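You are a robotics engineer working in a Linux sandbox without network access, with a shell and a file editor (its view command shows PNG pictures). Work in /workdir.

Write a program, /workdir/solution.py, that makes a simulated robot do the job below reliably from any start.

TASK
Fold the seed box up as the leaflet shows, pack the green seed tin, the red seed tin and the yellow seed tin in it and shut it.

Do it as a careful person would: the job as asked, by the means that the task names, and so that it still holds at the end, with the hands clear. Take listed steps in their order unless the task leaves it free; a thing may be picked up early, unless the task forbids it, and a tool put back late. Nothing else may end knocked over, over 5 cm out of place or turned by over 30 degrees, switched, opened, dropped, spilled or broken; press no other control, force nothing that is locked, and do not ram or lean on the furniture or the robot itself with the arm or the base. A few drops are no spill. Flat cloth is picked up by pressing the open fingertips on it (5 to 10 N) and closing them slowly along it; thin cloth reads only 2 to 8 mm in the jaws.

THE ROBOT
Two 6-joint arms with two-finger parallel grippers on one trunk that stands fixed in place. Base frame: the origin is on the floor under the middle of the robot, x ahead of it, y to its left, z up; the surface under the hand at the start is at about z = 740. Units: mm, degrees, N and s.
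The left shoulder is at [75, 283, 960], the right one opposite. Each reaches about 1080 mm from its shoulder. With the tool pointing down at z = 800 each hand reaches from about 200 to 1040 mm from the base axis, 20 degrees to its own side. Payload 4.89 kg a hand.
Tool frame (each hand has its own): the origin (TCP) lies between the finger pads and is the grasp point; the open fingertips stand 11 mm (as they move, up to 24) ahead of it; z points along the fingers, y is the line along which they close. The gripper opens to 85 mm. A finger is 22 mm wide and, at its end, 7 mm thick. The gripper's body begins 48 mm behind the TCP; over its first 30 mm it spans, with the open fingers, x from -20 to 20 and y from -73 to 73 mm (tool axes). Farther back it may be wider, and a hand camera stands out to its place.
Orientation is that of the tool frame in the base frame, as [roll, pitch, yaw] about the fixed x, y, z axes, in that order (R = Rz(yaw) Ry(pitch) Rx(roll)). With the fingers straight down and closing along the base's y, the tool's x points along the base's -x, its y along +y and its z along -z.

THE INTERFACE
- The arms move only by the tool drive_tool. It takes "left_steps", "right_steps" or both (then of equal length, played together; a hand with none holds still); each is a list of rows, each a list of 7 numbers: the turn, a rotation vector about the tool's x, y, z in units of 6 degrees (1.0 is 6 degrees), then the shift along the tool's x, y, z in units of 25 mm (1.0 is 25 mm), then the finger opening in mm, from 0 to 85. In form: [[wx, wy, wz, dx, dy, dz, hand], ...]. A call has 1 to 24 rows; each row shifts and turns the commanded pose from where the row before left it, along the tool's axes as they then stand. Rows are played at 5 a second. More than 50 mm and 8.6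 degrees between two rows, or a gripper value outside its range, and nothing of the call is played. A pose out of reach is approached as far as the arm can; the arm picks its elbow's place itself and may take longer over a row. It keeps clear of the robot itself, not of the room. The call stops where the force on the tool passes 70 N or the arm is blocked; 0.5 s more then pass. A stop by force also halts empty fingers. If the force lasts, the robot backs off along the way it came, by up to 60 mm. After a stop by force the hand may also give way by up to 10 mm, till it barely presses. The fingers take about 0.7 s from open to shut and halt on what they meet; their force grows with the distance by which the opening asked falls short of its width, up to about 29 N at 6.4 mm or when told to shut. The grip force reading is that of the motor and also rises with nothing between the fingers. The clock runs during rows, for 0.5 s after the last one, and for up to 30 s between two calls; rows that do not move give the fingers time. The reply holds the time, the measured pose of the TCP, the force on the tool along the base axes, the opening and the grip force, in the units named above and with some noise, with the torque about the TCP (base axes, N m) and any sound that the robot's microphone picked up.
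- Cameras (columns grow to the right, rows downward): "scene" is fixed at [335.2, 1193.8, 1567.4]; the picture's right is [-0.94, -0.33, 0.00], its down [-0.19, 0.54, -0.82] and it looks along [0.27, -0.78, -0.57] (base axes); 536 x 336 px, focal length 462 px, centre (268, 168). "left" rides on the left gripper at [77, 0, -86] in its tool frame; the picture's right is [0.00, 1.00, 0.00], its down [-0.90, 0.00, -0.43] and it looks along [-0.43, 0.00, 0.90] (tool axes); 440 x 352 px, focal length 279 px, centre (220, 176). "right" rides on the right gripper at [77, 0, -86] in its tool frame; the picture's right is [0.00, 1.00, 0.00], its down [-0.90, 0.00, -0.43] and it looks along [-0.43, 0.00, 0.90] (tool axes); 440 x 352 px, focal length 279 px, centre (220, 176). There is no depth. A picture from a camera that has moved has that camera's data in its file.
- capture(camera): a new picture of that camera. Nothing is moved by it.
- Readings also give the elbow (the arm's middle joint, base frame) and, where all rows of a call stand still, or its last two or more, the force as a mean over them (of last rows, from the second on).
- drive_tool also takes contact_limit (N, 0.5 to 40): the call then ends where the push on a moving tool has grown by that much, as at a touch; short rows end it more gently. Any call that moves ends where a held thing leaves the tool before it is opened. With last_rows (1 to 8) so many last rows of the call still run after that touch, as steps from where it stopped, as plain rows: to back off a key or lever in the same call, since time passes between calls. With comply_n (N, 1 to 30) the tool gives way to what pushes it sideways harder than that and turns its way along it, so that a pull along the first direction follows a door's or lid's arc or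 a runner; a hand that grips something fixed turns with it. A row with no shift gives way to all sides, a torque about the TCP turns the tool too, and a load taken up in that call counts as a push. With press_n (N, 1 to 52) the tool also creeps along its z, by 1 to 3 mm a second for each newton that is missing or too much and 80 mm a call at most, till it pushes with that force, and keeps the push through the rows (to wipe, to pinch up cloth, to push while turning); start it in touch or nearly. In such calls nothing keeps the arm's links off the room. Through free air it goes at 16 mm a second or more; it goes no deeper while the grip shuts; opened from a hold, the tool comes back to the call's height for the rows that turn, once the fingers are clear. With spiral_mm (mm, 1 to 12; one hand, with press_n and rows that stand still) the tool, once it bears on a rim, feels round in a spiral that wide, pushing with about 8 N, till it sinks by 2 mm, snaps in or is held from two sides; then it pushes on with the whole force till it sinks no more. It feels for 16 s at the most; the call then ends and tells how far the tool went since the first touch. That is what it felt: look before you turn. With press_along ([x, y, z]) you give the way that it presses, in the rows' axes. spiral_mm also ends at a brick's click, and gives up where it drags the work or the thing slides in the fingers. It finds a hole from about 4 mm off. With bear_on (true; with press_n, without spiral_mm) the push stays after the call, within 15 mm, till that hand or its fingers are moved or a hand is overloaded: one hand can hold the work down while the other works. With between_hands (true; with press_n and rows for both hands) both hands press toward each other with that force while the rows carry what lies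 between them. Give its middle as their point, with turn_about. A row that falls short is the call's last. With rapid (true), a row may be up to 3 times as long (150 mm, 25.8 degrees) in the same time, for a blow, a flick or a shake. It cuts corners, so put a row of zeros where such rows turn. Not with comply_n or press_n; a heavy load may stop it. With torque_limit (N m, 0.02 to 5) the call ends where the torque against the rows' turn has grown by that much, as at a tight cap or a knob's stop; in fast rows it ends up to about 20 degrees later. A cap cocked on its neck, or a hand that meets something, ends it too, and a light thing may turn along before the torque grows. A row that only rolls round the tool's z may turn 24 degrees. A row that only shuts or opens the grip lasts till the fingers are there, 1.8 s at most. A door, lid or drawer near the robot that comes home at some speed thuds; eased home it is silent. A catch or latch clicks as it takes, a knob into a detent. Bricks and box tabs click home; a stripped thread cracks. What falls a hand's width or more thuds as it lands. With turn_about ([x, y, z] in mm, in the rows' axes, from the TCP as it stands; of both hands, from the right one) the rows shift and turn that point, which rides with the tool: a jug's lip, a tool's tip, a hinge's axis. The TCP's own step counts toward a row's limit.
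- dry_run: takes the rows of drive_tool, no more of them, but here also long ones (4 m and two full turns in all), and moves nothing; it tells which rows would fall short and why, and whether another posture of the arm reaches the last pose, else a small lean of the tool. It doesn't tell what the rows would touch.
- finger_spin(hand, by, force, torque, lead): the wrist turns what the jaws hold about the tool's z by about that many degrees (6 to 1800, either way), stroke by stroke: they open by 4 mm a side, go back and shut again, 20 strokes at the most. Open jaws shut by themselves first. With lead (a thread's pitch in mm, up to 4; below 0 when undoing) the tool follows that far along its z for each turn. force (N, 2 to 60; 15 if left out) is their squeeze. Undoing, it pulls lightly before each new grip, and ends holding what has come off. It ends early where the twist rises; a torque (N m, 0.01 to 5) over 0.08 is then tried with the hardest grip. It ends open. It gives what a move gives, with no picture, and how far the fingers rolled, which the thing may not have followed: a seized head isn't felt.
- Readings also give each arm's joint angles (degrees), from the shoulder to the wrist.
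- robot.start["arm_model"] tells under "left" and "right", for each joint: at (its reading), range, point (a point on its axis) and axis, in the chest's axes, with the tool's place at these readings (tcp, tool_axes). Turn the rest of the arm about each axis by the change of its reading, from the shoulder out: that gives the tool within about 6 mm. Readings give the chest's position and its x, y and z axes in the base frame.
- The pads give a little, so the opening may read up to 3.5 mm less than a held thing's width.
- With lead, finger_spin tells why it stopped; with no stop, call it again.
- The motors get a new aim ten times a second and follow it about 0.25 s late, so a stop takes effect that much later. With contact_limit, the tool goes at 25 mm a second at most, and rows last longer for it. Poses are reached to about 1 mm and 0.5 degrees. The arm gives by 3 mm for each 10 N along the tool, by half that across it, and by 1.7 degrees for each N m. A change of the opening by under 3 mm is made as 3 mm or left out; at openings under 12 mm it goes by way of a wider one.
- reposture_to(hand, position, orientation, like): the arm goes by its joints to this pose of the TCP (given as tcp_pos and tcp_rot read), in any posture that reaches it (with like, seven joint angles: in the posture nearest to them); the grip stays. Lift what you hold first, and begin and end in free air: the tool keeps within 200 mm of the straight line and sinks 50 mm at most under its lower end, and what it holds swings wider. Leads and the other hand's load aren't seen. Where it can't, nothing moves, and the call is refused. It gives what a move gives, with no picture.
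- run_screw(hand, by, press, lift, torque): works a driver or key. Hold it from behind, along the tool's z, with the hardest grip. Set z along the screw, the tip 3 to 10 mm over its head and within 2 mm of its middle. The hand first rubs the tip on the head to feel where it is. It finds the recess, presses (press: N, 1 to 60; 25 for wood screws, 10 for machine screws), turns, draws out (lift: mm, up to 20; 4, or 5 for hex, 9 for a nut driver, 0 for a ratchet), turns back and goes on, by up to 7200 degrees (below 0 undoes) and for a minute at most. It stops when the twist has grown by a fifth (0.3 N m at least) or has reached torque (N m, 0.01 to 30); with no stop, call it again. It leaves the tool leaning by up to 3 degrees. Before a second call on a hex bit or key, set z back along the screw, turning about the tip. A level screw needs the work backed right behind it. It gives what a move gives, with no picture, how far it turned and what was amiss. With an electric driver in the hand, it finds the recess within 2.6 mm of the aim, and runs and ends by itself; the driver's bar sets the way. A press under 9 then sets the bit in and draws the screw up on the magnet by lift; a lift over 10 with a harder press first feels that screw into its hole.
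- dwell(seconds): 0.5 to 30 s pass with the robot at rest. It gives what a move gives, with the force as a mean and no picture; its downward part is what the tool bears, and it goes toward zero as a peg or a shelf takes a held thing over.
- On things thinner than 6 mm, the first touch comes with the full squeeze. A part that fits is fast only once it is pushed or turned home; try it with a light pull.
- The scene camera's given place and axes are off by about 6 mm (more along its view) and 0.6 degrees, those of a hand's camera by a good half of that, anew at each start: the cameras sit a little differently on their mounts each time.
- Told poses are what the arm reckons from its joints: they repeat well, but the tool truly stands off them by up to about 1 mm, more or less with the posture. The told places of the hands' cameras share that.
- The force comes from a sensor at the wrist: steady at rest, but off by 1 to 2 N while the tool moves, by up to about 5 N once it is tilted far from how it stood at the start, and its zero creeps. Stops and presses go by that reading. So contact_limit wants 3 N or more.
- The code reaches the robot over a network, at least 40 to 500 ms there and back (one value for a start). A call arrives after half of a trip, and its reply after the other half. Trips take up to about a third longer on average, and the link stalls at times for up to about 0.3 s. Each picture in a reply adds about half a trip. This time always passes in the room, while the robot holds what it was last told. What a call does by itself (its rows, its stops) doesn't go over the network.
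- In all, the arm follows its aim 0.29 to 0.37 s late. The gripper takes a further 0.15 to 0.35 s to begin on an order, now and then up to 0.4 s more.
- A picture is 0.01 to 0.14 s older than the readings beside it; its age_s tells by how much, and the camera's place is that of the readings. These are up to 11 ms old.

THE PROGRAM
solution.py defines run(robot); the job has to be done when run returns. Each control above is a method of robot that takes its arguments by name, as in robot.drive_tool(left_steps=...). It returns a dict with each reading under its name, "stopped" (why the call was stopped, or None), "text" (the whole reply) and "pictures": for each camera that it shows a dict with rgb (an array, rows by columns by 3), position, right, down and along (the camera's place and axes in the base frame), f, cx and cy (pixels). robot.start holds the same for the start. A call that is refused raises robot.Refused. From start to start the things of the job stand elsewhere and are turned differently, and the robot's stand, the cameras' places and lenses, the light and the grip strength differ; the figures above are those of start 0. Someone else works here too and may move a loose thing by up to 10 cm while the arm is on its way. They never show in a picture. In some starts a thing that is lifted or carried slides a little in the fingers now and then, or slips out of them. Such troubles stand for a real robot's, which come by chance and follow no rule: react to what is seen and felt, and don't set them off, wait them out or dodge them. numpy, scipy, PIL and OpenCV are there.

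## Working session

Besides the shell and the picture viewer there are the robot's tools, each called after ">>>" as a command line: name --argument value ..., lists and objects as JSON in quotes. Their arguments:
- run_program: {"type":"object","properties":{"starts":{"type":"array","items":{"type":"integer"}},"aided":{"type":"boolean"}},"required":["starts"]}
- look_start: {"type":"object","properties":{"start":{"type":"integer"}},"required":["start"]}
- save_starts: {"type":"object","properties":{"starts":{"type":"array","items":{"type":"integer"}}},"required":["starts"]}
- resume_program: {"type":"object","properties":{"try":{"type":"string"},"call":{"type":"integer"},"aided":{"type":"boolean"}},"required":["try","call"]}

Start 0 reads:
clock: 0.0
left_tcp_pos: [590.9, 343.9, 1075.4]
left_tcp_rot: [-180.0, 0.0, 180.0]
left_contact_force: [0.0, 0.0, 0.0]
left_moment: [0.0, 0.0, 0.0]
left_grip_width: 85.1
left_grip_force: 0.1
left_joint angles: [-6.3, 4.4, 0.0, 95.3, 99.7, 90.0, -6.3]
left_elbow: [94.2, 417.0, 1383.7]
right_tcp_pos: [659.1, -238.4, 971.9]
right_tcp_rot: [180.0, 0.0, 180.0]
right_contact_force: [0.0, 0.0, 0.0]
right_moment: [0.0, 0.0, 0.0]
right_grip_width: 85.1
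right_grip_force: 0.1
right_joint angles: [4.5, 20.3, 0.0, 91.3, 111.6, 90.0, 4.5]
right_elbow: [206.1, -400.9, 1359.0]
chest position: [0.2, -0.2, 960.0]
chest axes: [[1.0, -0.0002, 0.0], [0.0002, 1.0, 0.0], [0.0, 0.0, 1.0]]
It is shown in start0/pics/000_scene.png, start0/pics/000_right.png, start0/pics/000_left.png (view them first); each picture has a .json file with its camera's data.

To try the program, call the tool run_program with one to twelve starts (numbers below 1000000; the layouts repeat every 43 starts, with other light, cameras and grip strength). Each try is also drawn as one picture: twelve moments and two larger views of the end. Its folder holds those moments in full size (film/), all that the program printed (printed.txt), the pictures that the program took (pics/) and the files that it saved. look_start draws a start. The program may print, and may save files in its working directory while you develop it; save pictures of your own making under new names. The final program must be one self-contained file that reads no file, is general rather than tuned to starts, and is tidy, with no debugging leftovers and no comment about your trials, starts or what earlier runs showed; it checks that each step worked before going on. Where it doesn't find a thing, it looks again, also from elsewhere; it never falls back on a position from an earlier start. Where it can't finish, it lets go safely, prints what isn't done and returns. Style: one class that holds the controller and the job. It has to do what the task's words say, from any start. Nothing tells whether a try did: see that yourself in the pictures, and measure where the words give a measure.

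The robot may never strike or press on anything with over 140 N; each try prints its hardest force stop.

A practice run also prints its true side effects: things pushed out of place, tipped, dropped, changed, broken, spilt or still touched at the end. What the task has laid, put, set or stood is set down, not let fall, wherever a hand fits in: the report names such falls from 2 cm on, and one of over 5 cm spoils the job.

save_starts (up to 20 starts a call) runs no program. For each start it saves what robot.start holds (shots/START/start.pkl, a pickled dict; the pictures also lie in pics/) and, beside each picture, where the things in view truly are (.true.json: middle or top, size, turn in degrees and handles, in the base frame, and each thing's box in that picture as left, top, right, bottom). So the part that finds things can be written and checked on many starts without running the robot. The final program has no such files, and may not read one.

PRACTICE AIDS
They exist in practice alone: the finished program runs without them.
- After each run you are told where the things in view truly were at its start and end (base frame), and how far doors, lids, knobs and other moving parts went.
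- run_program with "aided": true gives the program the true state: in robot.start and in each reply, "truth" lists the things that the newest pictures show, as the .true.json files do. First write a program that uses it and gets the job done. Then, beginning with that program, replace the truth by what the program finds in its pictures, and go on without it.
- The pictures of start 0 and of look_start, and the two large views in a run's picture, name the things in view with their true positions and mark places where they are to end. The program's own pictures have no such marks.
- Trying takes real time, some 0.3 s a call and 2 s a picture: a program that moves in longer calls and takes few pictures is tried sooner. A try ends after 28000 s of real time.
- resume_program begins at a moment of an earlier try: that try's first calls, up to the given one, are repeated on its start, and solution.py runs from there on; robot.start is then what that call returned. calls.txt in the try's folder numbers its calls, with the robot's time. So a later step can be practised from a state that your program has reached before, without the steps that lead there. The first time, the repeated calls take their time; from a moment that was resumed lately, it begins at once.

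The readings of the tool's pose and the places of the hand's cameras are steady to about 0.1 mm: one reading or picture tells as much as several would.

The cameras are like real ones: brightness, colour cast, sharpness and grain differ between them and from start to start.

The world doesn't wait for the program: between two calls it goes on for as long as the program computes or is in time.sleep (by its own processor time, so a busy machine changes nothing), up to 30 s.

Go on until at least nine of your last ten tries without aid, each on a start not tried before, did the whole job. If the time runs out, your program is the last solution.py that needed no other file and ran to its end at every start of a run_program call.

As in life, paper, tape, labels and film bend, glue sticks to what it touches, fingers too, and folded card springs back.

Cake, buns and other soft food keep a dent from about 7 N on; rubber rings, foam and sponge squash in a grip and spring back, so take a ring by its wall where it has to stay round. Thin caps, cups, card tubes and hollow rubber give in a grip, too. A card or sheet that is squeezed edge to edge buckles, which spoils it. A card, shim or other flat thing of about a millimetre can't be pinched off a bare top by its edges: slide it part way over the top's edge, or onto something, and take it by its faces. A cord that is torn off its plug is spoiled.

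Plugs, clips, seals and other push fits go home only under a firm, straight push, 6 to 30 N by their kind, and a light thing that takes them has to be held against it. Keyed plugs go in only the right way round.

```bash
cd /workdir; ls -laR . | head -50; cat start0/pics/*.json; nproc; free -g; python3 -c "import numpy, scipy, cv2, PIL; print(numpy.__version__, scipy.__version__, cv2.__version__, PIL.__version__)"; python3 --version
```

```text
.:
total 16
drwxr-xr-x  4 agent agent 4096 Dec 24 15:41 .
drwxr-xr-x 22 root  root  4096 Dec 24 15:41 ..
drwxr-xr-x  2 agent agent 4096 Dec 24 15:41 pics
drwxr-xr-x  3 agent agent 4096 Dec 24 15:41 start0

./pics:
total 8
drwxr-xr-x 2 agent agent 4096 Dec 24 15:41 .
drwxr-xr-x 4 agent agent 4096 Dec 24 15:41 ..

./start0:
total 12
drwxr-xr-x 3 agent agent 4096 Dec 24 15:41 .
drwxr-xr-x 4 agent agent 4096 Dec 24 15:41 ..
drwxr-xr-x 2 agent agent 4096 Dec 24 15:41 pics

./start0/pics:
total 800
drwxr-xr-x 2 agent agent   4096 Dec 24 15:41 .
drwxr-xr-x 3 agent agent   4096 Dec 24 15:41 ..
-rw-r--r-- 1 agent agent    192 Jan  1  1970 000_left.json
-rw-r--r-- 1 agent agent 198626 Jan  1  1970 000_left.png
-rw-r--r-- 1 agent agent    193 Jan  1  1970 000_right.json
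-rw-r--r-- 1 agent agent 244472 Jan  1  1970 000_right.png
-rw-r--r-- 1 agent agent    196 Jan  1  1970 000_scene.json
-rw-r--r-- 1 agent agent 350457 Jan  1  1970 000_scene.png
{"position": [514.4, 343.5, 1160.8], "right": [-0.001, 1.0, 0.0008], "down": [0.9025, 0.0006, 0.4306], "along": [0.4306, 0.0012, -0.9025], "f": 279.4, "cx": 220.0, "cy": 176.0, "age_s": 0.123}{"position": [582.4, -238.1, 1058.1], "right": [-0.0021, 1.0, 0.0002], "down": [0.9026, 0.0018, 0.4305], "along": [0.4305, 0.001, -0.9026], "f": 279.4, "cx": 220.0, "cy": 176.0, "age_s": 0.128}{"position": [335.2, 1193.8, 1567.4], "right": [-0.9444, -0.3287, 0.0], "down": [-0.1864, 0.5354, -0.8237], "along": [0.2708, -0.778, -0.567], "f": 461.6, "cx": 268.0, "cy": 168.0, "age_s": 0.119}2
               total        used        free      shared  buff/cache   available
Mem:               3           0           3           0           0           3
Swap:              0           0           0
2.3.5 1.16.1 4.12.0 12.3.0
Python 3.13.15
```

View /workdir/start0/pics/000_scene.png

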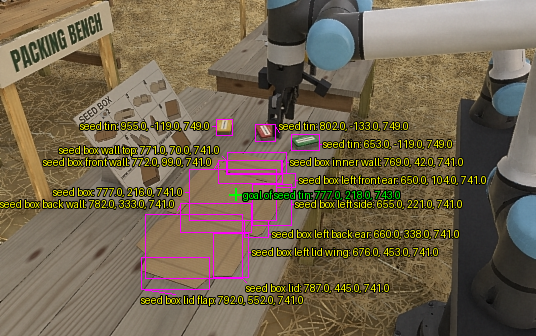

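View /workdir/start0/pics/000_right.png

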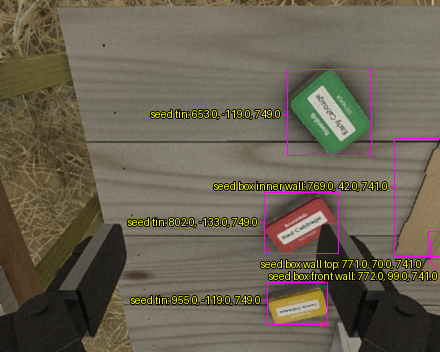

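View /workdir/start0/pics/000_left.png

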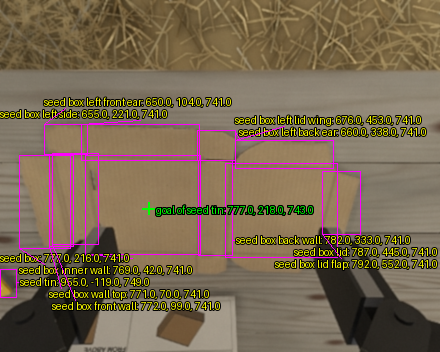

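>>> save_starts --starts '[0,1,2,3,4,5,6,7,8,9,10,11,12,13,14,15,16,17,18,19]'

```text
shots/0: start.pkl, pics/000_scene.true.json, pics/000_right.true.json, pics/000_left.true.json
shots/1: start.pkl, pics/000_scene.true.json, pics/000_right.true.json, pics/000_left.true.json
shots/2: start.pkl, pics/000_scene.true.json, pics/000_right.true.json, pics/000_left.true.json
shots/3: start.pkl, pics/000_scene.true.json, pics/000_right.true.json, pics/000_left.true.json
shots/4: start.pkl, pics/000_scene.true.json, pics/000_right.true.json, pics/000_left.true.json
shots/5: start.pkl, pics/000_scene.true.json, pics/000_right.true.json, pics/000_left.true.json
shots/6: start.pkl, pics/000_scene.true.json, pics/000_right.true.json, pics/000_left.true.json
shots/7: start.pkl, pics/000_scene.true.json, pics/000_right.true.json, pics/000_left.true.json
shots/8: start.pkl, pics/000_scene.true.json, pics/000_right.true.json, pics/000_left.true.json
shots/9: start.pkl, pics/000_scene.true.json, pics/000_right.true.json, pics/000_left.true.json
shots/10: start.pkl, pics/000_scene.true.json, pics/000_right.true.json, pics/000_left.true.json
shots/11: start.pkl, pics/000_scene.true.json, pics/000_right.true.json, pics/000_left.true.json
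shots/12: start.pkl, pics/000_scene.true.json, pics/000_right.true.json, pics/000_left.true.json
shots/13: start.pkl, pics/000_scene.true.json, pics/000_right.true.json, pics/000_left.true.json
shots/14: start.pkl, pics/000_scene.true.json, pics/000_right.true.json, pics/000_left.true.json
shots/15: start.pkl, pics/000_scene.true.json, pics/000_right.true.json, pics/000_left.true.json
shots/16: start.pkl, pics/000_scene.true.json, pics/000_right.true.json, pics/000_left.true.json
shots/17: start.pkl, pics/000_scene.true.json, pics/000_right.true.json, pics/000_left.true.json
shots/18: start.pkl, pics/000_scene.true.json, pics/000_right.true.json, pics/000_left.true.json
shots/19: start.pkl, pics/000_scene.true.json, pics/000_right.true.json, pics/000_left.true.json
```

```bash
cd /workdir; ls -R shots/0 pics | head -60; cat shots/0/pics/*scene.true.json; which gcc g++ cc; pip list 2>/dev/null
```

```text
pics:

shots/0:
pics
start.pkl

shots/0/pics:
000_left.json
000_left.png
000_left.true.json
000_right.json
000_right.png
000_right.true.json
000_scene.json
000_scene.png
000_scene.true.json
{"time_s": 0.0, "things": [{"name": "seed box", "centre": [777.0, 216.0, 741.0], "size": [193.0, 183.0, 3.0], "yaw": -3.0, "tilt": 0, "foot_top_z": [740.0, 743.0], "box": [189, 169, 276, 220]}, {"name": "seed tin", "centre": [653.0, -119.0, 749.0], "size": [84.0, 54.0, 19.0], "yaw": -137.0, "tilt": 0, "foot_top_z": [740.0, 759.0], "box": [291, 134, 319, 150]}, {"name": "seed box inside", "top": [777.0, 218.0, 743.0], "size": [166.0, 146.0], "yaw": -3.0}, {"name": "seed tin", "centre": [802.0, -133.0, 749.0], "size": [84.0, 54.0, 19.0], "yaw": 127.0, "tilt": 0, "foot_top_z": [740.0, 759.0], "box": [255, 124, 275, 141]}, {"name": "seed tin", "centre": [955.0, -119.0, 749.0], "size": [84.0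, 54.0, 19.0], "yaw": -72.0, "tilt": 0, "foot_top_z": [740.0, 759.0], "box": [216, 119, 232, 135]}, {"name": "seed box left back ear", "centre": [660.0, 338.0, 741.0], "handles": [[672.0, 359.0, 741.0]], "moves": "turns", "axis": [1.0, -0.04, 0.0], "pivot": [658.0, 310.0, 741.0], "now": 0.0, "shut_open": [90.0, 0.0], "box": [244, 220, 268, 237]}, {"name": "seed box left lid wing", "centre": [676.0, 453.0, 741.0], "handles": [[661.0, 466.0, 741.0]], "moves": "turns", "axis": [0.04, 1.0, 0.0], "pivot": [695.0, 449.0, 741.0], "now": 0.0, "shut_open": [90.0, 0.0], "box": [213, 233, 248, 277]}, {"name": "seed box left side", "centre": [655.0, 221.0, 741.0], "moves": "turns", "axis": [0.04, 1.0, 0.0], "pivot": [681.0, 220.0, 741.0], "now": 0.0, "shut_open": [90.0, 0.0], "box": [252, 184, 291, 225]}, {"name": "seed box inner wall", "centre": [769.0, 42.0, 741.0], "handles": [[769.0, 24.0, 741.0]], "moves": "turns", "axis": [-1.0, 0.04, 0.0], "pivot": [771.0, 67.0, 741.0], "now": -0.0, "shut_open": [90.0, 0.0], "box": [227, 152, 286, 173]}, {"name": "seed box back wall", "centre": [782.0, 333.0, 741.0], "moves": "turns", "axis": [1.0, -0.04, 0.0], "pivot": [781.0, 307.0, 741.0], "now": -0.0, "shut_open": [90.0, 0.0], "box": [180, 203, 251, 232]}, {"name": "seed box lid", "centre": [787.0, 445.0, 741.0], "moves": "turns", "axis": [1.0, -0.04, 0.0], "pivot": [783.0, 358.0, 741.0], "now": 0.0, "shut_open": [90.0, 0.0], "box": [145, 214, 242, 278]}, {"name": "seed box wall top", "centre": [771.0, 70.0, 741.0], "moves": "turns", "axis": [-1.0, 0.04, 0.0], "pivot": [771.0, 74.0, 741.0], "now": -0.0, "shut_open": [90.0, 0.0], "box": [226, 160, 281, 174]}, {"name": "seed box left front ear", "centre": [650.0, 104.0, 741.0], "handles": [[659.0, 81.0, 741.0]], "moves": "turns", "axis": [-1.0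, 0.04, 0.0], "pivot": [651.0, 133.0, 741.0], "now": -0.0, "shut_open": [90.0, 0.0], "box": [276, 173, 295, 187]}, {"name": "seed box front wall", "centre": [772.0, 99.0, 741.0], "moves": "turns", "axis": [-1.0, 0.04, 0.0], "pivot": [773.0, 124.0, 741.0], "now": -0.0, "shut_open": [90.0, 0.0], "box": [218, 160, 282, 183]}, {"name": "seed box lid flap", "centre": [792.0, 552.0, 741.0], "handles": [[793.0, 566.0, 741.0]], "moves": "turns", "axis": [1.0, -0.04, 0.0], "pivot": [791.0, 531.0, 741.0], "now": 0.0, "shut_open": [90.0, 0.0], "box": [141, 257, 209, 289]}]}which: no gcc in (/usr/local/sbin:/usr/local/bin:/usr/sbin:/usr/bin:/sbin:/bin)
which: no g++ in (/usr/local/sbin:/usr/local/bin:/usr/sbin:/usr/bin:/sbin:/bin)
which: no cc in (/usr/local/sbin:/usr/local/bin:/usr/sbin:/usr/bin:/sbin:/bin)
```

```bash
cd /workdir; mkdir -p tools tmp; cat > tools/mont.py <<'E'
import sys
from PIL import Image, ImageDraw
def mont(files, out, cols=3, scale=1.0, label=True):
    ims=[Image.open(f).convert('RGB') for f in files]
    ims=[i.resize((int(i.width*scale),int(i.height*scale)),Image.LANCZOS) for i in ims]
    w=max(i.width for i in ims);h=max(i.height for i in ims)
    rows=(len(ims)+cols-1)//cols
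    M=Image.new('RGB',(w*cols,h*rows))
    for k,i in enumerate(ims):
        if label: ImageDraw.Draw(i).text((3,3),'/'.join(files[k].split('/')[-3:]),fill=(255,255,0))
        M.paste(i,((k%cols)*w,(k//cols)*h))
    M.save(out)
if __name__=='__main__':
    mont(sys.argv[4:],sys.argv[1],int(sys.argv[2]),float(sys.argv[3]))
E
python3 tools/mont.py tmp/m.png 3 1 $(for i in 0 1 2 3 4 5 6 7 8 9 10 11; do echo shots/$i/pics/000_scene.png; done)
python3 - <<'E'
import pickle, json
s=pickle.load(open('/workdir/shots/0/start.pkl','rb'))
for k,v in s.items():
    if k=='pictures': print({c:{a:(b if a!='rgb' else b.shape) for a,b in p.items()} for c,p in v.items()})
    else: print(k,v)
for i in range(20):
    t=json.load(open(f'/workdir/shots/{i}/pics/000_scene.true.json'))['things']
    print(i,[(x['name'],x.get('centre',x.get('top')),x['size'],x['yaw']) for x in t if 'size' in x and x['name']!='seed box inside'])
E
```

```text
stopped None
text clock: 0.0
left_tcp_pos: [590.9, 343.9, 1075.4]
left_tcp_rot: [-180.0, 0.0, 180.0]
left_contact_force: [0.0, 0.0, 0.0]
left_moment: [0.0, 0.0, 0.0]
left_grip_width: 85.1
left_grip_force: 0.1
left_joint angles: [-6.3, 4.4, 0.0, 95.3, 99.7, 90.0, -6.3]
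left_elbow: [94.2, 417.0, 1383.7]
right_tcp_pos: [659.1, -238.4, 971.9]
right_tcp_rot: [180.0, 0.0, 180.0]
right_contact_force: [0.0, 0.0, 0.0]
right_moment: [0.0, 0.0, 0.0]
right_grip_width: 85.1
right_grip_force: 0.1
right_joint angles: [4.5, 20.3, 0.0, 91.3, 111.6, 90.0, 4.5]
right_elbow: [206.1, -400.9, 1359.0]
chest position: [0.2, -0.2, 960.0]
chest axes: [[1.0, -0.0002, 0.0], [0.0002, 1.0, 0.0], [0.0, 0.0, 1.0]]
clock 0.0
left_tcp_pos [590.9, 343.9, 1075.4]
left_tcp_rot [-180.0, 0.0, 180.0]
left_contact_force [0.0, 0.0, 0.0]
left_moment [0.0, 0.0, 0.0]
left_grip_width 85.1
left_grip_force 0.1
left_joint angles [-6.3, 4.4, 0.0, 95.3, 99.7, 90.0, -6.3]
left_elbow [94.2, 417.0, 1383.7]
right_tcp_pos [659.1, -238.4, 971.9]
right_tcp_rot [180.0, 0.0, 180.0]
right_contact_force [0.0, 0.0, 0.0]
right_moment [0.0, 0.0, 0.0]
right_grip_width 85.1
right_grip_force 0.1
right_joint angles [4.5, 20.3, 0.0, 91.3, 111.6, 90.0, 4.5]
right_elbow [206.1, -400.9, 1359.0]
chest position [0.2, -0.2, 960.0]
chest axes [[1.0, -0.0002, 0.0], [0.0002, 1.0, 0.0], [0.0, 0.0, 1.0]]
{'scene': {'position': array([ 335.2, 1193.8, 1567.4]), 'right': array([-0.9444, -0.3287,  0.    ]), 'down': array([-0.1864,  0.5354, -0.8237]), 'along': array([ 0.2708, -0.778 , -0.567 ]), 'f': 461.6, 'cx': 268.0, 'cy': 168.0, 'age_s': 0.119, 'rgb': (336, 536, 3)}, 'right': {'position': array([ 582.4, -238.1, 1058.1]), 'right': array([-2.1e-03,  1.0e+00,  2.0e-04]), 'down': array([0.9026, 0.0018, 0.4305]), 'along': array([ 0.4305,  0.001 , -0.9026]), 'f': 279.4, 'cx': 220.0, 'cy': 176.0, 'age_s': 0.128, 'rgb': (352, 440, 3)}, 'left': {'position': array([ 514.4,  343.5, 1160.8]), 'right': array([-1.e-03,  1.e+00,  8.e-04]), 'down': array([9.025e-01, 6.000e-04, 4.306e-01]), 'along': array([ 0.4306,  0.0012, -0.9025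]), 'f': 279.4, 'cx': 220.0, 'cy': 176.0, 'age_s': 0.123, 'rgb': (352, 440, 3)}}
arm_model {'left': {'at': [-6.32, 4.45, 0.0, 95.29, 99.73, 90.01, -6.33], 'range': [[-170.0, 170.0], [-95.0, 112.0], [0.0, 0.0], [2.0, 164.0], [-66.0, 273.0], [-170.0, 170.0], [-175.0, 175.0]], 'point': [[60.0, 420.0, 0.0], [75.2, 282.8, 0.0], [75.2, 282.8, 0.0], [93.5, 416.7, 423.7], [477.5, 459.2, 357.4], [491.5, 333.0, 357.4], [590.9, 344.0, 257.4]], 'axis': [[0.0, 0.0, -1.0], [-0.1101, 0.9939, 0.0], [0.0, 0.0, 0.0], [-0.1101, 0.9939, 0.0], [0.1101, -0.9939, 0.0], [0.9939, 0.1101, -0.0001], [0.0001, -0.0001, 1.0]], 'slides': [False, False, False, False, False, False, False], 'tcp': [590.9, 344.0, 115.4], 'tool_axes': [[-1.0, 0.0001, 0.0001], [0.0001, 1.0, 0.0001], [-0.0001, 0.0001, -1.0]]}, 'right': {'at': [4.52, 20.3, 0.0, 91.35, 111.63, 90.04, 4.48], 'range': [[-170.0, 170.0], [-95.0, 112.0], [0.0, 0.0], [2.0, 164.0], [-66.0, 273.0], [-170.0, 170.0], [-175.0, 175.0]], 'point': [[60.0, -420.0, 0.0], [49.1, -282.4, 0.0], [49.1, -282.4, 0.0], [206.5, -401.4, 398.6], [569.7, -372.6, 253.9], [559.7, -246.0, 253.9], [659.3, -238.2, 153.9]], 'axis': [[0.0, 0.0, 1.0], [-0.0789, 0.9969, 0.0], [0.0, 0.0, 0.0], [-0.0789, 0.9969, 0.0], [0.0789, -0.9969, 0.0], [-0.9969, -0.0789, 0.0004], [-0.0003, -0.0008, -1.0]], 'slides': [False, False, False, False, False, False, False], 'tcp': [659.3, -238.3, 11.9], 'tool_axes': [[-1.0, -0.0009, 0.0003], [-0.0009, 1.0, -0.0008], [-0.0003, -0.0008, -1.0]]}}
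0 [('seed box', [777.0, 216.0, 741.0], [193.0, 183.0, 3.0], -3.0), ('seed tin', [653.0, -119.0, 749.0], [84.0, 54.0, 19.0], -137.0), ('seed tin', [802.0, -133.0, 749.0], [84.0, 54.0, 19.0], 127.0), ('seed tin', [955.0, -119.0, 749.0], [84.0, 54.0, 19.0], -72.0)]
1 [('seed box', [686.0, 198.0, 741.0], [193.0, 183.0, 3.0], 2.0), ('seed tin', [597.0, -169.0, 749.0], [84.0, 54.0, 19.0], -56.0), ('seed tin', [771.0, -71.0, 749.0], [84.0, 54.0, 19.0], 146.0), ('seed tin', [874.0, -109.0, 749.0], [84.0, 54.0, 19.0], 87.0)]
2 [('seed box', [824.0, 218.0, 741.0], [193.0, 183.0, 3.0], 13.0), ('seed tin', [682.0, -64.0, 749.0], [84.0, 54.0, 19.0], 140.0), ('seed tin', [818.0, -199.0, 749.0], [84.0, 54.0, 19.0], 114.0), ('seed tin', [1012.0, -67.0, 749.0], [84.0, 54.0, 19.0], 151.0)]
3 [('seed box', [743.0, 218.0, 741.0], [193.0, 183.0, 3.0], 12.0), ('seed tin', [639.0, -25.0, 749.0], [84.0, 54.0, 19.0], 3.0), ('seed tin', [740.0, -133.0, 749.0], [84.0, 54.0, 19.0], -123.0), ('seed tin', [859.0, -180.0, 749.0], [84.0, 54.0, 19.0], 107.0)]
4 [('seed box', [773.0, 283.0, 741.0], [193.0, 183.0, 3.0], 12.0), ('seed tin', [699.0, -137.0, 749.0], [84.0, 54.0, 19.0], -146.0), ('seed tin', [729.0, -10.0, 749.0], [84.0, 54.0, 19.0], -55.0), ('seed tin', [864.0, -192.0, 749.0], [84.0, 54.0, 19.0], -153.0)]
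5 [('seed box', [829.0, 102.0, 741.0], [193.0, 183.0, 3.0], 23.0), ('seed tin', [751.0, -225.0, 749.0], [84.0, 54.0, 19.0], -167.0), ('seed tin', [715.0, -110.0, 749.0], [84.0, 54.0, 19.0], 125.0), ('seed tin', [956.0, -222.0, 749.0], [84.0, 54.0, 19.0], -109.0)]
6 [('seed box', [669.0, 110.0, 741.0], [193.0, 183.0, 3.0], 20.0), ('seed tin', [596.0, -236.0, 749.0], [84.0, 54.0, 19.0], 80.0), ('seed tin', [767.0, -185.0, 749.0], [84.0, 54.0, 19.0], -127.0), ('seed tin', [908.0, -241.0, 749.0], [84.0, 54.0, 19.0], 93.0)]
7 [('seed box', [803.0, 146.0, 741.0], [193.0, 183.0, 3.0], 28.0), ('seed tin', [893.0, -138.0, 749.0], [84.0, 54.0, 19.0], -9.0), ('seed tin', [677.0, -127.0, 749.0], [84.0, 54.0, 19.0], -131.0), ('seed tin', [838.0, -261.0, 749.0], [84.0, 54.0, 19.0], 142.0)]
8 [('seed box', [655.0, 139.0, 741.0], [193.0, 183.0, 3.0], 1.0), ('seed tin', [670.0, -135.0, 749.0], [84.0, 54.0, 19.0], 27.0), ('seed tin', [701.0, -291.0, 749.0], [84.0, 54.0, 19.0], -123.0), ('seed tin', [961.0, -141.0, 749.0], [84.0, 54.0, 19.0], 93.0)]
9 [('seed box', [815.0, 207.0, 741.0], [193.0, 183.0, 3.0], 4.0), ('seed tin', [741.0, -161.0, 749.0], [84.0, 54.0, 19.0], -73.0), ('seed tin', [911.0, -59.0, 749.0], [84.0, 54.0, 19.0], -89.0), ('seed tin', [936.0, -186.0, 749.0], [84.0, 54.0, 19.0], 22.0)]
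10 [('seed box', [707.0, 12.0, 741.0], [193.0, 183.0, 3.0], 0.0), ('seed tin', [604.0, -266.0, 749.0], [84.0, 54.0, 19.0], 28.0), ('seed tin', [945.0, -106.0, 749.0], [84.0, 54.0, 19.0], -3.0), ('seed tin', [936.0, -251.0, 749.0], [84.0, 54.0, 19.0], 124.0)]
11 [('seed box', [838.0, 5.0, 741.0], [193.0, 183.0, 3.0], 26.0), ('seed tin', [661.0, -118.0, 749.0], [84.0, 54.0, 19.0], 83.0), ('seed tin', [674.0, -303.0, 749.0], [84.0, 54.0, 19.0], -83.0), ('seed tin', [935.0, -264.0, 749.0], [84.0, 54.0, 19.0], 144.0)]
12 [('seed box', [752.0, 239.0, 741.0], [193.0, 183.0, 3.0], -22.0), ('seed tin', [740.0, -213.0, 749.0], [84.0, 54.0, 19.0], -97.0), ('seed tin', [758.0, -50.0, 749.0], [84.0, 54.0, 19.0], 2.0), ('seed tin', [859.0, -269.0, 749.0], [84.0, 54.0, 19.0], 101.0)]
13 [('seed box', [804.0, 289.0, 741.0], [193.0, 183.0, 3.0], -18.0), ('seed tin', [662.0, -159.0, 749.0], [84.0, 54.0, 19.0], 107.0), ('seed tin', [717.0, -41.0, 749.0], [84.0, 54.0, 19.0], -142.0), ('seed tin', [879.0, -43.0, 749.0], [84.0, 54.0, 19.0], -11.0)]
14 [('seed box', [762.0, 68.0, 741.0], [193.0, 183.0, 3.0], 7.0), ('seed tin', [849.0, -387.0, 749.0], [84.0, 54.0, 19.0], 18.0), ('seed tin', [764.0, -231.0, 749.0], [84.0, 54.0, 19.0], 90.0), ('seed tin', [967.0, -128.0, 749.0], [84.0, 54.0, 19.0], 59.0)]
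15 [('seed box', [628.0, 144.0, 741.0], [193.0, 183.0, 3.0], 1.0), ('seed tin', [911.0, -42.0, 749.0], [84.0, 54.0, 19.0], 92.0), ('seed tin', [688.0, -144.0, 749.0], [84.0, 54.0, 19.0], -114.0), ('seed tin', [803.0, -159.0, 749.0], [84.0, 54.0, 19.0], 67.0)]
16 [('seed box', [747.0, 202.0, 741.0], [193.0, 183.0, 3.0], 2.0), ('seed tin', [956.0, -66.0, 749.0], [84.0, 54.0, 19.0], 87.0), ('seed tin', [783.0, -71.0, 749.0], [84.0, 54.0, 19.0], 160.0), ('seed tin', [727.0, -250.0, 749.0], [84.0, 54.0, 19.0], 128.0)]
17 [('seed box', [596.0, 141.0, 741.0], [193.0, 183.0, 3.0], -11.0), ('seed tin', [630.0, -158.0, 749.0], [84.0, 54.0, 19.0], -112.0), ('seed tin', [546.0, -324.0, 749.0], [84.0, 54.0, 19.0], 128.0), ('seed tin', [789.0, -189.0, 749.0], [84.0, 54.0, 19.0], -3.0)]
18 [('seed box', [808.0, 199.0, 741.0], [193.0, 183.0, 3.0], -15.0), ('seed tin', [876.0, -235.0, 749.0], [84.0, 54.0, 19.0], 15.0), ('seed tin', [754.0, -146.0, 749.0], [84.0, 54.0, 19.0], -41.0), ('seed tin', [1017.0, -206.0, 749.0], [84.0, 54.0, 19.0], -9.0)]
19 [('seed box', [713.0, 176.0, 741.0], [193.0, 183.0, 3.0], -4.0), ('seed tin', [684.0, -119.0, 749.0], [84.0, 54.0, 19.0], 108.0), ('seed tin', [836.0, -110.0, 749.0], [84.0, 54.0, 19.0], -120.0), ('seed tin', [789.0, -223.0, 749.0], [84.0, 54.0, 19.0], 34.0)]
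```

View /workdir/tmp/m.png

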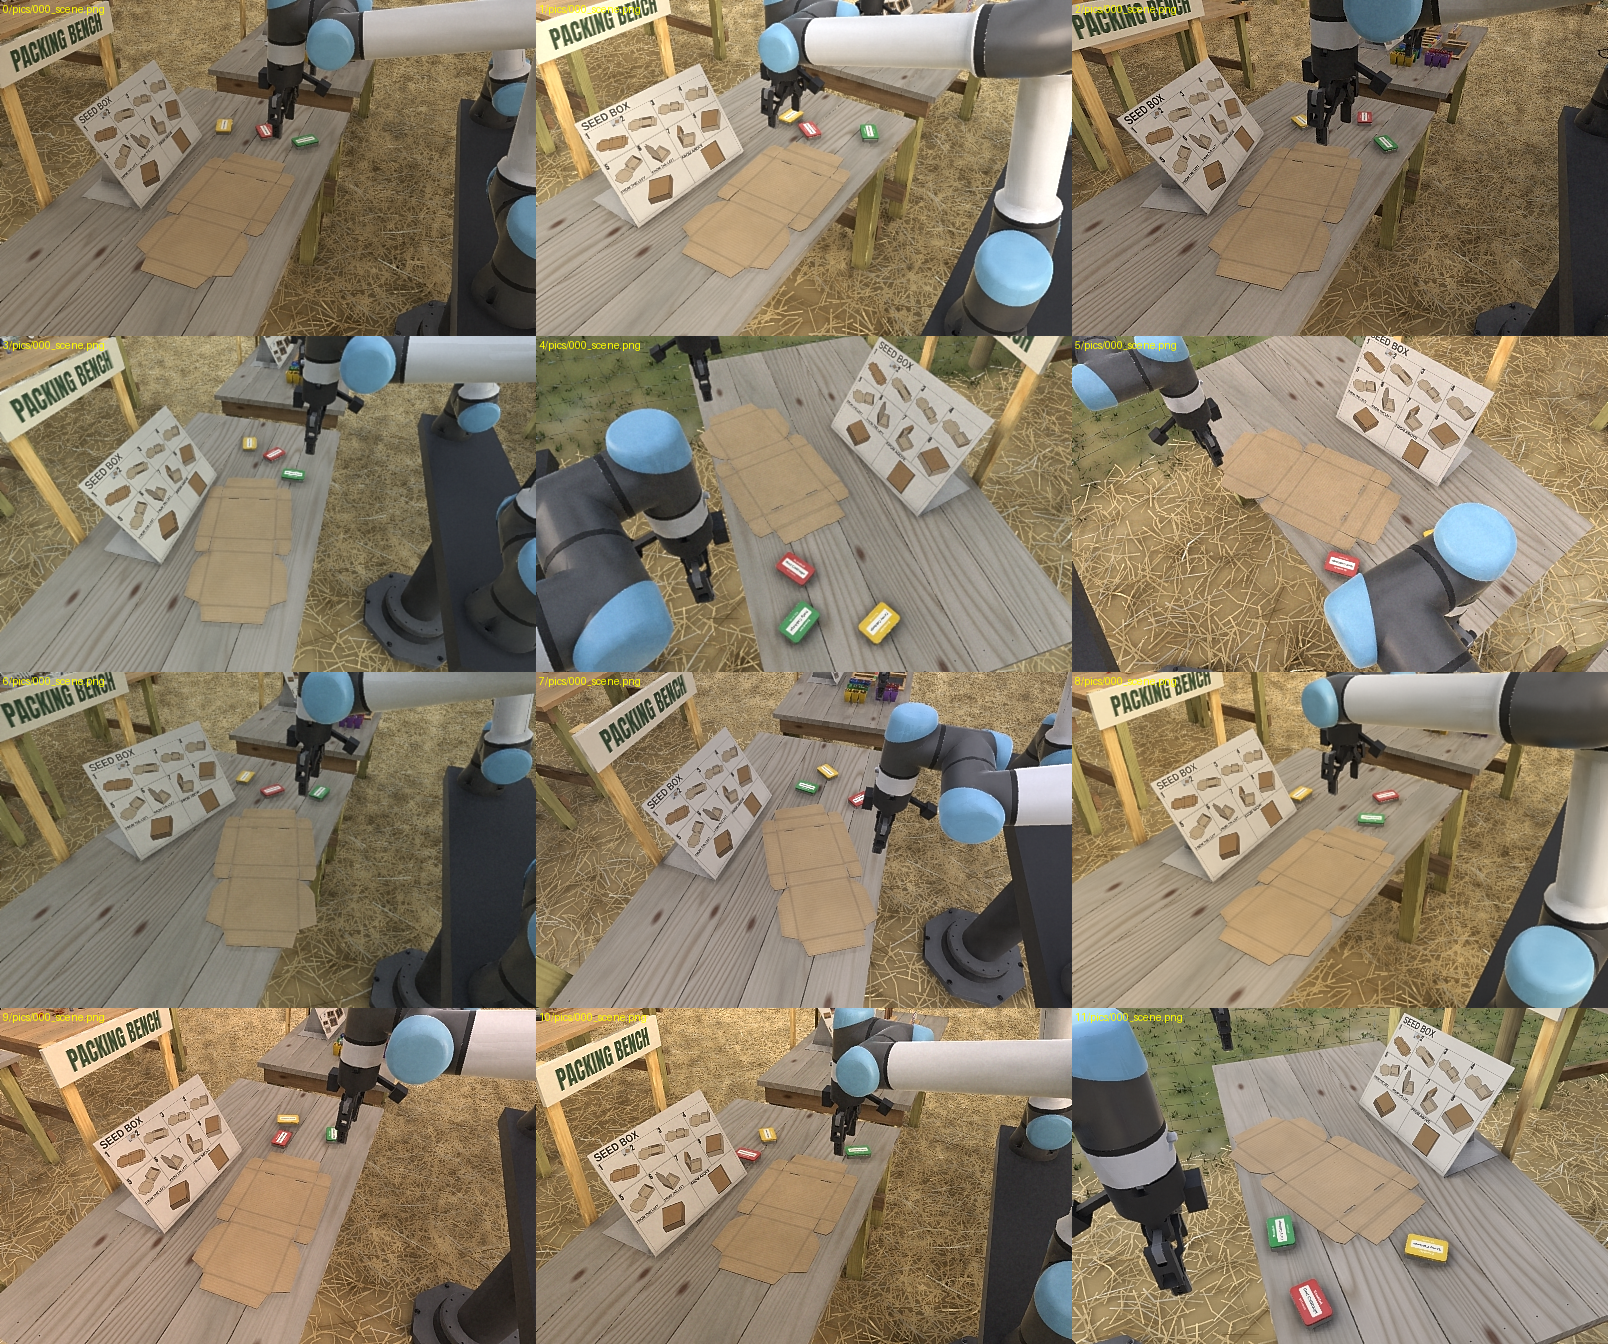

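```bash
cd /workdir; python3 - <<'E'
import json
for i in (0,4,5,11):
  seen={}
  for c in ('scene','left','right'):
    for x in json.load(open(f'/workdir/shots/{i}/pics/000_{c}.true.json'))['things']:
        seen[(x['name'],str(x.get('centre')))]=x
  print(i)
  for k,x in seen.items():
      x.pop('box',None)
      if i in (0,4): print('  ',x)
E
cat > solution.py <<'E'
import numpy as np
from scipy.spatial.transform import Rotation as Rot
from PIL import Image

def rot(rpy): return Rot.from_euler('xyz',rpy,degrees=True).as_matrix()
class J:
    def __init__(s,robot):
        s.r=robot; s.last=robot.start
    def pose(s,h): return np.array(s.last[h+'_tcp_pos']),rot(s.last[h+'_tcp_rot'])
    def go(s,h,p,R,g=85):
        p0,R0=s.pose(h); p=np.array(p,float)
        rv=Rot.from_matrix(R0.T@R).as_rotvec()
        n=int(max(np.linalg.norm(p-p0)/40,np.degrees(np.linalg.norm(rv))/8))+1
        rows=[];Rc=R0
        for k in range(n):
            rows.append(list(np.degrees(rv)/n/6)+list(Rc.T@(p-p0)/n/25)+[g])
            Rc=Rc@Rot.from_rotvec(rv/n).as_matrix()
        for k in range(0,n,24):
            s.last=s.r.drive_tool(**{h+'_steps':rows[k:k+24]})
        print(s.last['text'], list(s.last['pictures']))
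def run(robot):
    j=J(robot)
    D=rot([180,0,180])
    def ry(a): return Rot.from_euler('y',a,degrees=True).as_matrix()
    j.go('left',[800,230,1000],ry(-30)@D)
    r=robot.capture(camera='left'); print(r['text'])
    j.go('left',[900,300,960],ry(-30)@D)
    r=robot.capture(camera='left')
    j.go('left',[900,150,960],ry(-30)@D)
    r=robot.capture(camera='left')
    j.go('left',[780,150,900],ry(25)@D)
    r=robot.capture(camera='left')
    j.go('left',[780,450,900],ry(25)@D)
    r=robot.capture(camera='left')
    r=robot.capture(camera='scene')
    print(r.get('truth'))
    import os; print(os.getcwd(), os.listdir('.'), dir(robot))
E
```

```text
0
   {'name': 'seed box', 'centre': [777.0, 216.0, 741.0], 'size': [193.0, 183.0, 3.0], 'yaw': -3.0, 'tilt': 0, 'foot_top_z': [740.0, 743.0]}
   {'name': 'seed tin', 'centre': [653.0, -119.0, 749.0], 'size': [84.0, 54.0, 19.0], 'yaw': -137.0, 'tilt': 0, 'foot_top_z': [740.0, 759.0]}
   {'name': 'seed box inside', 'top': [777.0, 218.0, 743.0], 'size': [166.0, 146.0], 'yaw': -3.0}
   {'name': 'seed tin', 'centre': [802.0, -133.0, 749.0], 'size': [84.0, 54.0, 19.0], 'yaw': 127.0, 'tilt': 0, 'foot_top_z': [740.0, 759.0]}
   {'name': 'seed tin', 'centre': [955.0, -119.0, 749.0], 'size': [84.0, 54.0, 19.0], 'yaw': -72.0, 'tilt': 0, 'foot_top_z': [740.0, 759.0]}
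   {'name': 'seed box left back ear', 'centre': [660.0, 338.0, 741.0], 'handles': [[672.0, 359.0, 741.0]], 'moves': 'turns', 'axis': [1.0, -0.04, 0.0], 'pivot': [658.0, 310.0, 741.0], 'now': 0.0, 'shut_open': [90.0, 0.0]}
   {'name': 'seed box left lid wing', 'centre': [676.0, 453.0, 741.0], 'handles': [[661.0, 466.0, 741.0]], 'moves': 'turns', 'axis': [0.04, 1.0, 0.0], 'pivot': [695.0, 449.0, 741.0], 'now': 0.0, 'shut_open': [90.0, 0.0]}
   {'name': 'seed box left side', 'centre': [655.0, 221.0, 741.0], 'moves': 'turns', 'axis': [0.04, 1.0, 0.0], 'pivot': [681.0, 220.0, 741.0], 'now': 0.0, 'shut_open': [90.0, 0.0]}
   {'name': 'seed box inner wall', 'centre': [769.0, 42.0, 741.0], 'handles': [[769.0, 24.0, 741.0]], 'moves': 'turns', 'axis': [-1.0, 0.04, 0.0], 'pivot': [771.0, 67.0, 741.0], 'now': -0.0, 'shut_open': [90.0, 0.0]}
   {'name': 'seed box back wall', 'centre': [782.0, 333.0, 741.0], 'moves': 'turns', 'axis': [1.0, -0.04, 0.0], 'pivot': [781.0, 307.0, 741.0], 'now': -0.0, 'shut_open': [90.0, 0.0]}
   {'name': 'seed box lid', 'centre': [787.0, 445.0, 741.0], 'moves': 'turns', 'axis': [1.0, -0.04, 0.0], 'pivot': [783.0, 358.0, 741.0], 'now': 0.0, 'shut_open': [90.0, 0.0]}
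   {'name': 'seed box wall top', 'centre': [771.0, 70.0, 741.0], 'moves': 'turns', 'axis': [-1.0, 0.04, 0.0], 'pivot': [771.0, 74.0, 741.0], 'now': -0.0, 'shut_open': [90.0, 0.0]}
   {'name': 'seed box left front ear', 'centre': [650.0, 104.0, 741.0], 'handles': [[659.0, 81.0, 741.0]], 'moves': 'turns', 'axis': [-1.0, 0.04, 0.0], 'pivot': [651.0, 133.0, 741.0], 'now': -0.0, 'shut_open': [90.0, 0.0]}
   {'name': 'seed box front wall', 'centre': [772.0, 99.0, 741.0], 'moves': 'turns', 'axis': [-1.0, 0.04, 0.0], 'pivot': [773.0, 124.0, 741.0], 'now': -0.0, 'shut_open': [90.0, 0.0]}
   {'name': 'seed box lid flap', 'centre': [792.0, 552.0, 741.0], 'handles': [[793.0, 566.0, 741.0]], 'moves': 'turns', 'axis': [1.0, -0.04, 0.0], 'pivot': [791.0, 531.0, 741.0], 'now': 0.0, 'shut_open': [90.0, 0.0]}
4
   {'name': 'seed box', 'centre': [773.0, 283.0, 741.0], 'size': [193.0, 183.0, 3.0], 'yaw': 12.0, 'tilt': 0, 'foot_top_z': [740.0, 743.0]}
   {'name': 'seed tin', 'centre': [699.0, -137.0, 749.0], 'size': [84.0, 54.0, 19.0], 'yaw': -146.0, 'tilt': 0, 'foot_top_z': [740.0, 759.0]}
   {'name': 'seed box inside', 'top': [773.0, 284.0, 743.0], 'size': [166.0, 146.0], 'yaw': 12.0}
   {'name': 'seed tin', 'centre': [729.0, -10.0, 749.0], 'size': [84.0, 54.0, 19.0], 'yaw': -55.0, 'tilt': 0, 'foot_top_z': [740.0, 759.0]}
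   {'name': 'seed tin', 'centre': [864.0, -192.0, 749.0], 'size': [84.0, 54.0, 19.0], 'yaw': -153.0, 'tilt': 0, 'foot_top_z': [740.0, 759.0]}
   {'name': 'seed box left back ear', 'centre': [629.0, 371.0, 741.0], 'handles': [[634.0, 395.0, 741.0]], 'moves': 'turns', 'axis': [0.98, 0.21, 0.0], 'pivot': [634.0, 343.0, 741.0], 'now': 0.0, 'shut_open': [90.0, 0.0]}
   {'name': 'seed box left lid wing', 'centre': [614.0, 486.0, 741.0], 'handles': [[597.0, 495.0, 741.0]], 'moves': 'turns', 'axis': [-0.21, 0.98, 0.0], 'pivot': [634.0, 487.0, 741.0], 'now': 0.0, 'shut_open': [90.0, 0.0]}
   {'name': 'seed box back wall', 'centre': [748.0, 397.0, 741.0], 'moves': 'turns', 'axis': [0.98, 0.21, 0.0], 'pivot': [754.0, 372.0, 741.0], 'now': -0.0, 'shut_open': [90.0, 0.0]}
   {'name': 'seed box left side', 'centre': [654.0, 257.0, 741.0], 'moves': 'turns', 'axis': [-0.21, 0.98, 0.0], 'pivot': [679.0, 262.0, 741.0], 'now': 0.0, 'shut_open': [90.0, 0.0]}
   {'name': 'seed box lid', 'centre': [724.0, 507.0, 741.0], 'moves': 'turns', 'axis': [0.98, 0.21, 0.0], 'pivot': [743.0, 422.0, 741.0], 'now': 0.0, 'shut_open': [90.0, 0.0]}
   {'name': 'seed box lid flap', 'centre': [702.0, 612.0, 741.0], 'handles': [[699.0, 625.0, 741.0]], 'moves': 'turns', 'axis': [0.98, 0.21, 0.0], 'pivot': [706.0, 591.0, 741.0], 'now': 0.0, 'shut_open': [90.0, 0.0]}
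   {'name': 'seed box right back ear', 'centre': [867.0, 423.0, 741.0], 'handles': [[859.0, 443.0, 741.0]], 'moves': 'turns', 'axis': [0.98, 0.21, 0.0], 'pivot': [874.0, 395.0, 741.0], 'now': 0.0, 'shut_open': [90.0, 0.0]}
   {'name': 'seed box right lid wing', 'centre': [833.0, 534.0, 741.0], 'handles': [[845.0, 549.0, 741.0]], 'moves': 'turns', 'axis': [0.21, -0.98, 0.0], 'pivot': [814.0, 526.0, 741.0], 'now': 0.0, 'shut_open': [90.0, 0.0]}
   {'name': 'seed box left front ear', 'centre': [679.0, 142.0, 741.0], 'handles': [[694.0, 122.0, 741.0]], 'moves': 'turns', 'axis': [-0.98, -0.21, 0.0], 'pivot': [672.0, 171.0, 741.0], 'now': -0.0, 'shut_open': [90.0, 0.0]}
   {'name': 'seed box right side', 'centre': [892.0, 309.0, 741.0], 'moves': 'turns', 'axis': [0.21, -0.98, 0.0], 'pivot': [867.0, 303.0, 741.0], 'now': 0.0, 'shut_open': [90.0, 0.0]}
   {'name': 'seed box front wall', 'centre': [798.0, 168.0, 741.0], 'moves': 'turns', 'axis': [-0.98, -0.21, 0.0], 'pivot': [793.0, 193.0, 741.0], 'now': -0.0, 'shut_open': [90.0, 0.0]}
5
11
```

>>> run_program --starts '[0]' --aided true

```text
start 0: the program ran to its end; ended at 13 s after 11 calls; force stops 0; side effects: none; picture: runs/002_start0/film.png
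truly, at the start (base frame, mm): seed box middle [777.0, 216.0, 741.0], turned -3.0 degrees; seed tin middle [653.0, -119.0, 749.0], turned -137.0 degrees; seed box inside top [777.0, 218.0, 743.0], turned -3.0 degrees; seed tin middle [802.0, -133.0, 749.0], turned 127.0 degrees; seed tin middle [955.0, -119.0, 749.0], turned -72.0 degrees; seed box left back ear middle [660.0, 338.0, 741.0], turned to 0.0 degrees (shut 90.0, open 0.0); seed box left lid wing middle [676.0, 453.0, 741.0], turned to 0.0 degrees (shut 90.0, open 0.0); seed box left side middle [655.0, 221.0, 741.0], turned to 0.0 degrees (shut 90.0, open 0.0); seed box inner wall middle [769.0, 42.0, 741.0], turned to -0.0 degrees (shut 90.0, open 0.0); seed box back wall middle [782.0, 333.0, 741.0], turned to -0.0 degrees (shut 90.0, open 0.0); seed box lid middle [787.0, 445.0, 741.0], turned to 0.0 degrees (shut 90.0, open 0.0); seed box wall top middle [771.0, 70.0, 741.0], turned to -0.0 degrees (shut 90.0, open 0.0); seed box left front ear middle [650.0, 104.0, 741.0], turned to -0.0 degrees (shut 90.0, open 0.0); seed box front wall middle [772.0, 99.0, 741.0], turned to -0.0 degrees (shut 90.0, open 0.0); seed box lid flap middle [792.0, 552.0, 741.0], turned to 0.0 degrees (shut 90.0, open 0.0)
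truly, at the end (base frame, mm): seed box middle [777.0, 216.0, 741.0], turned -3.0 degrees; seed tin middle [653.0, -119.0, 749.0], turned -137.0 degrees; seed box inside top [777.0, 218.0, 743.0], turned -3.0 degrees; seed tin middle [802.0, -133.0, 749.0], turned 127.0 degrees; seed tin middle [955.0, -119.0, 749.0], turned -72.0 degrees; seed box lid middle [787.0, 445.0, 741.0], turned to 0.0 degrees (shut 90.0, open 0.0); seed box lid flap middle [792.0, 552.0, 741.0], turned to 0.0 degrees (shut 90.0, open 0.0); seed box left lid wing middle [676.0, 453.0, 741.0], turned to 0.0 degrees (shut 90.0, open 0.0); seed box back wall middle [782.0, 333.0, 741.0], turned to -0.0 degrees (shut 90.0, open 0.0); seed box right lid wing middle [899.0, 443.0, 741.0], turned to 0.0 degrees (shut 90.0, open 0.0); seed box left back ear middle [660.0, 338.0, 741.0], turned to 0.0 degrees (shut 90.0, open 0.0); seed box right back ear middle [904.0, 327.0, 741.0], turned to 0.0 degrees (shut 90.0, open 0.0); seed box left side middle [655.0, 221.0, 741.0], turned to 0.0 degrees (shut 90.0, open 0.0); seed box right side middle [899.0, 211.0, 741.0], turned to 0.0 degrees (shut 90.0, open 0.0); seed box inner wall middle [769.0, 42.0, 741.0], turned to -0.0 degrees (shut 90.0, open 0.0); seed box front wall middle [772.0, 99.0, 741.0], turned to -0.0 degrees (shut 90.0, open 0.0)
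truly, parts that move: seed box left back ear turns from 90 (shut) to 0 (open) degrees: 0 at the start, 0 to 0 on the way, 0 at the end; seed box left lid wing turns from 90 (shut) to 0 (open) degrees: 0 at the start, 0 to 0 on the way, 0 at the end; seed box left side turns from 90 (shut) to 0 (open) degrees: 0 at the start, 0 to 0 on the way, 0 at the end; seed box inner wall turns from 90 (shut) to 0 (open) degrees: -0 at the start, -0 to -0 on the way, -0 at the end; seed box back wall turns from 90 (shut) to 0 (open) degrees: -0 at the start, -0 to -0 on the way, -0 at the end; seed box lid turns from 90 (shut) to 0 (open) degrees: 0 at the start, 0 to 0 on the way, 0 at the end; seed box wall top turns from 90 (shut) to 0 (open) degrees: -0 at the start, -0 to -0 on the way, -0 at the end; seed box left front ear turns from 90 (shut) to 0 (open) degrees: -0 at the start, -0 to -0 on the way, -0 at the end
andles': [[793.0, 566.0, 741.0]], 'moves': 'turns', 'axis': [1.0, -0.04, 0.0], 'pivot': [791.0, 531.0, 741.0], 'now': 0.0, 'shut_open': [90.0, 0.0]}, {'name': 'seed box left lid wing', 'centre': [676.0, 453.0, 741.0], 'handles': [[661.0, 466.0, 741.0]], 'moves': 'turns', 'axis': [0.04, 1.0, 0.0], 'pivot': [695.0, 449.0, 741.0], 'now': 0.0, 'shut_open': [90.0, 0.0]}, {'name': 'seed box back wall', 'centre': [782.0, 333.0, 741.0], 'moves': 'turns', 'axis': [1.0, -0.04, 0.0], 'pivot': [781.0, 307.0, 741.0], 'now': -0.0, 'shut_open': [90.0, 0.0]}, {'name': 'seed box right lid wing', 'centre': [899.0, 443.0, 741.0], 'handles': [[915.0, 455.0, 741.0]], 'moves': 'turns', 'axis': [-0.04, -1.0, 0.0], 'pivot': [879.0, 441.0, 741.0], 'now': 0.0, 'shut_open': [90.0, 0.0]}, {'name': 'seed box left back ear', 'centre': [660.0, 338.0, 741.0], 'handles': [[672.0, 359.0, 741.0]],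 'moves': 'turns', 'axis': [1.0, -0.04, 0.0], 'pivot': [658.0, 310.0, 741.0], 'now': 0.0, 'shut_open': [90.0, 0.0]}, {'name': 'seed box right back ear', 'centre': [904.0, 327.0, 741.0], 'handles': [[901.0, 349.0, 741.0]], 'moves': 'turns', 'axis': [1.0, -0.04, 0.0], 'pivot': [904.0, 299.0, 741.0], 'now': 0.0, 'shut_open': [90.0, 0.0]}, {'name': 'seed box left side', 'centre': [655.0, 221.0, 741.0], 'moves': 'turns', 'axis': [0.04, 1.0, 0.0], 'pivot': [681.0, 220.0, 741.0], 'now': 0.0, 'shut_open': [90.0, 0.0]}, {'name': 'seed box right side', 'centre': [899.0, 211.0, 741.0], 'moves': 'turns', 'axis': [-0.04, -1.0, 0.0], 'pivot': [874.0, 212.0, 741.0], 'now': 0.0, 'shut_open': [90.0, 0.0]}, {'name': 'seed box inner wall', 'centre': [769.0, 42.0, 741.0], 'handles': [[769.0, 24.0, 741.0]], 'moves': 'turns', 'axis': [-1.0, 0.04, 0.0], 'pivot': [771.0, 67.0, 741.0], 'now': -0.0, 'shut_open': [90.0, 0.0]}, {'name': 'seed box front wall', 'centre': [772.0, 99.0, 741.0], 'moves': 'turns', 'axis': [-1.0, 0.04, 0.0], 'pivot': [773.0, 124.0, 741.0], 'now': -0.0, 'shut_open': [90.0, 0.0]}]
/workdir/runs/002_start0 ['.link', 'solution.py', 'printed.txt', 'pics'] ['Refused', '__class__', '__delattr__', '__dict__', '__dir__', '__doc__', '__eq__', '__firstlineno__', '__format__', '__ge__', '__getattr__', '__getattribute__', '__getstate__', '__gt__', '__hash__', '__init__', '__init_subclass__', '__le__', '__lt__', '__module__', '__ne__', '__new__', '__reduce__', '__reduce_ex__', '__repr__', '__setattr__', '__sizeof__', '__static_attributes__', '__str__', '__subclasshook__', '__weakref__', '_answer', '_n', 'start']
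```

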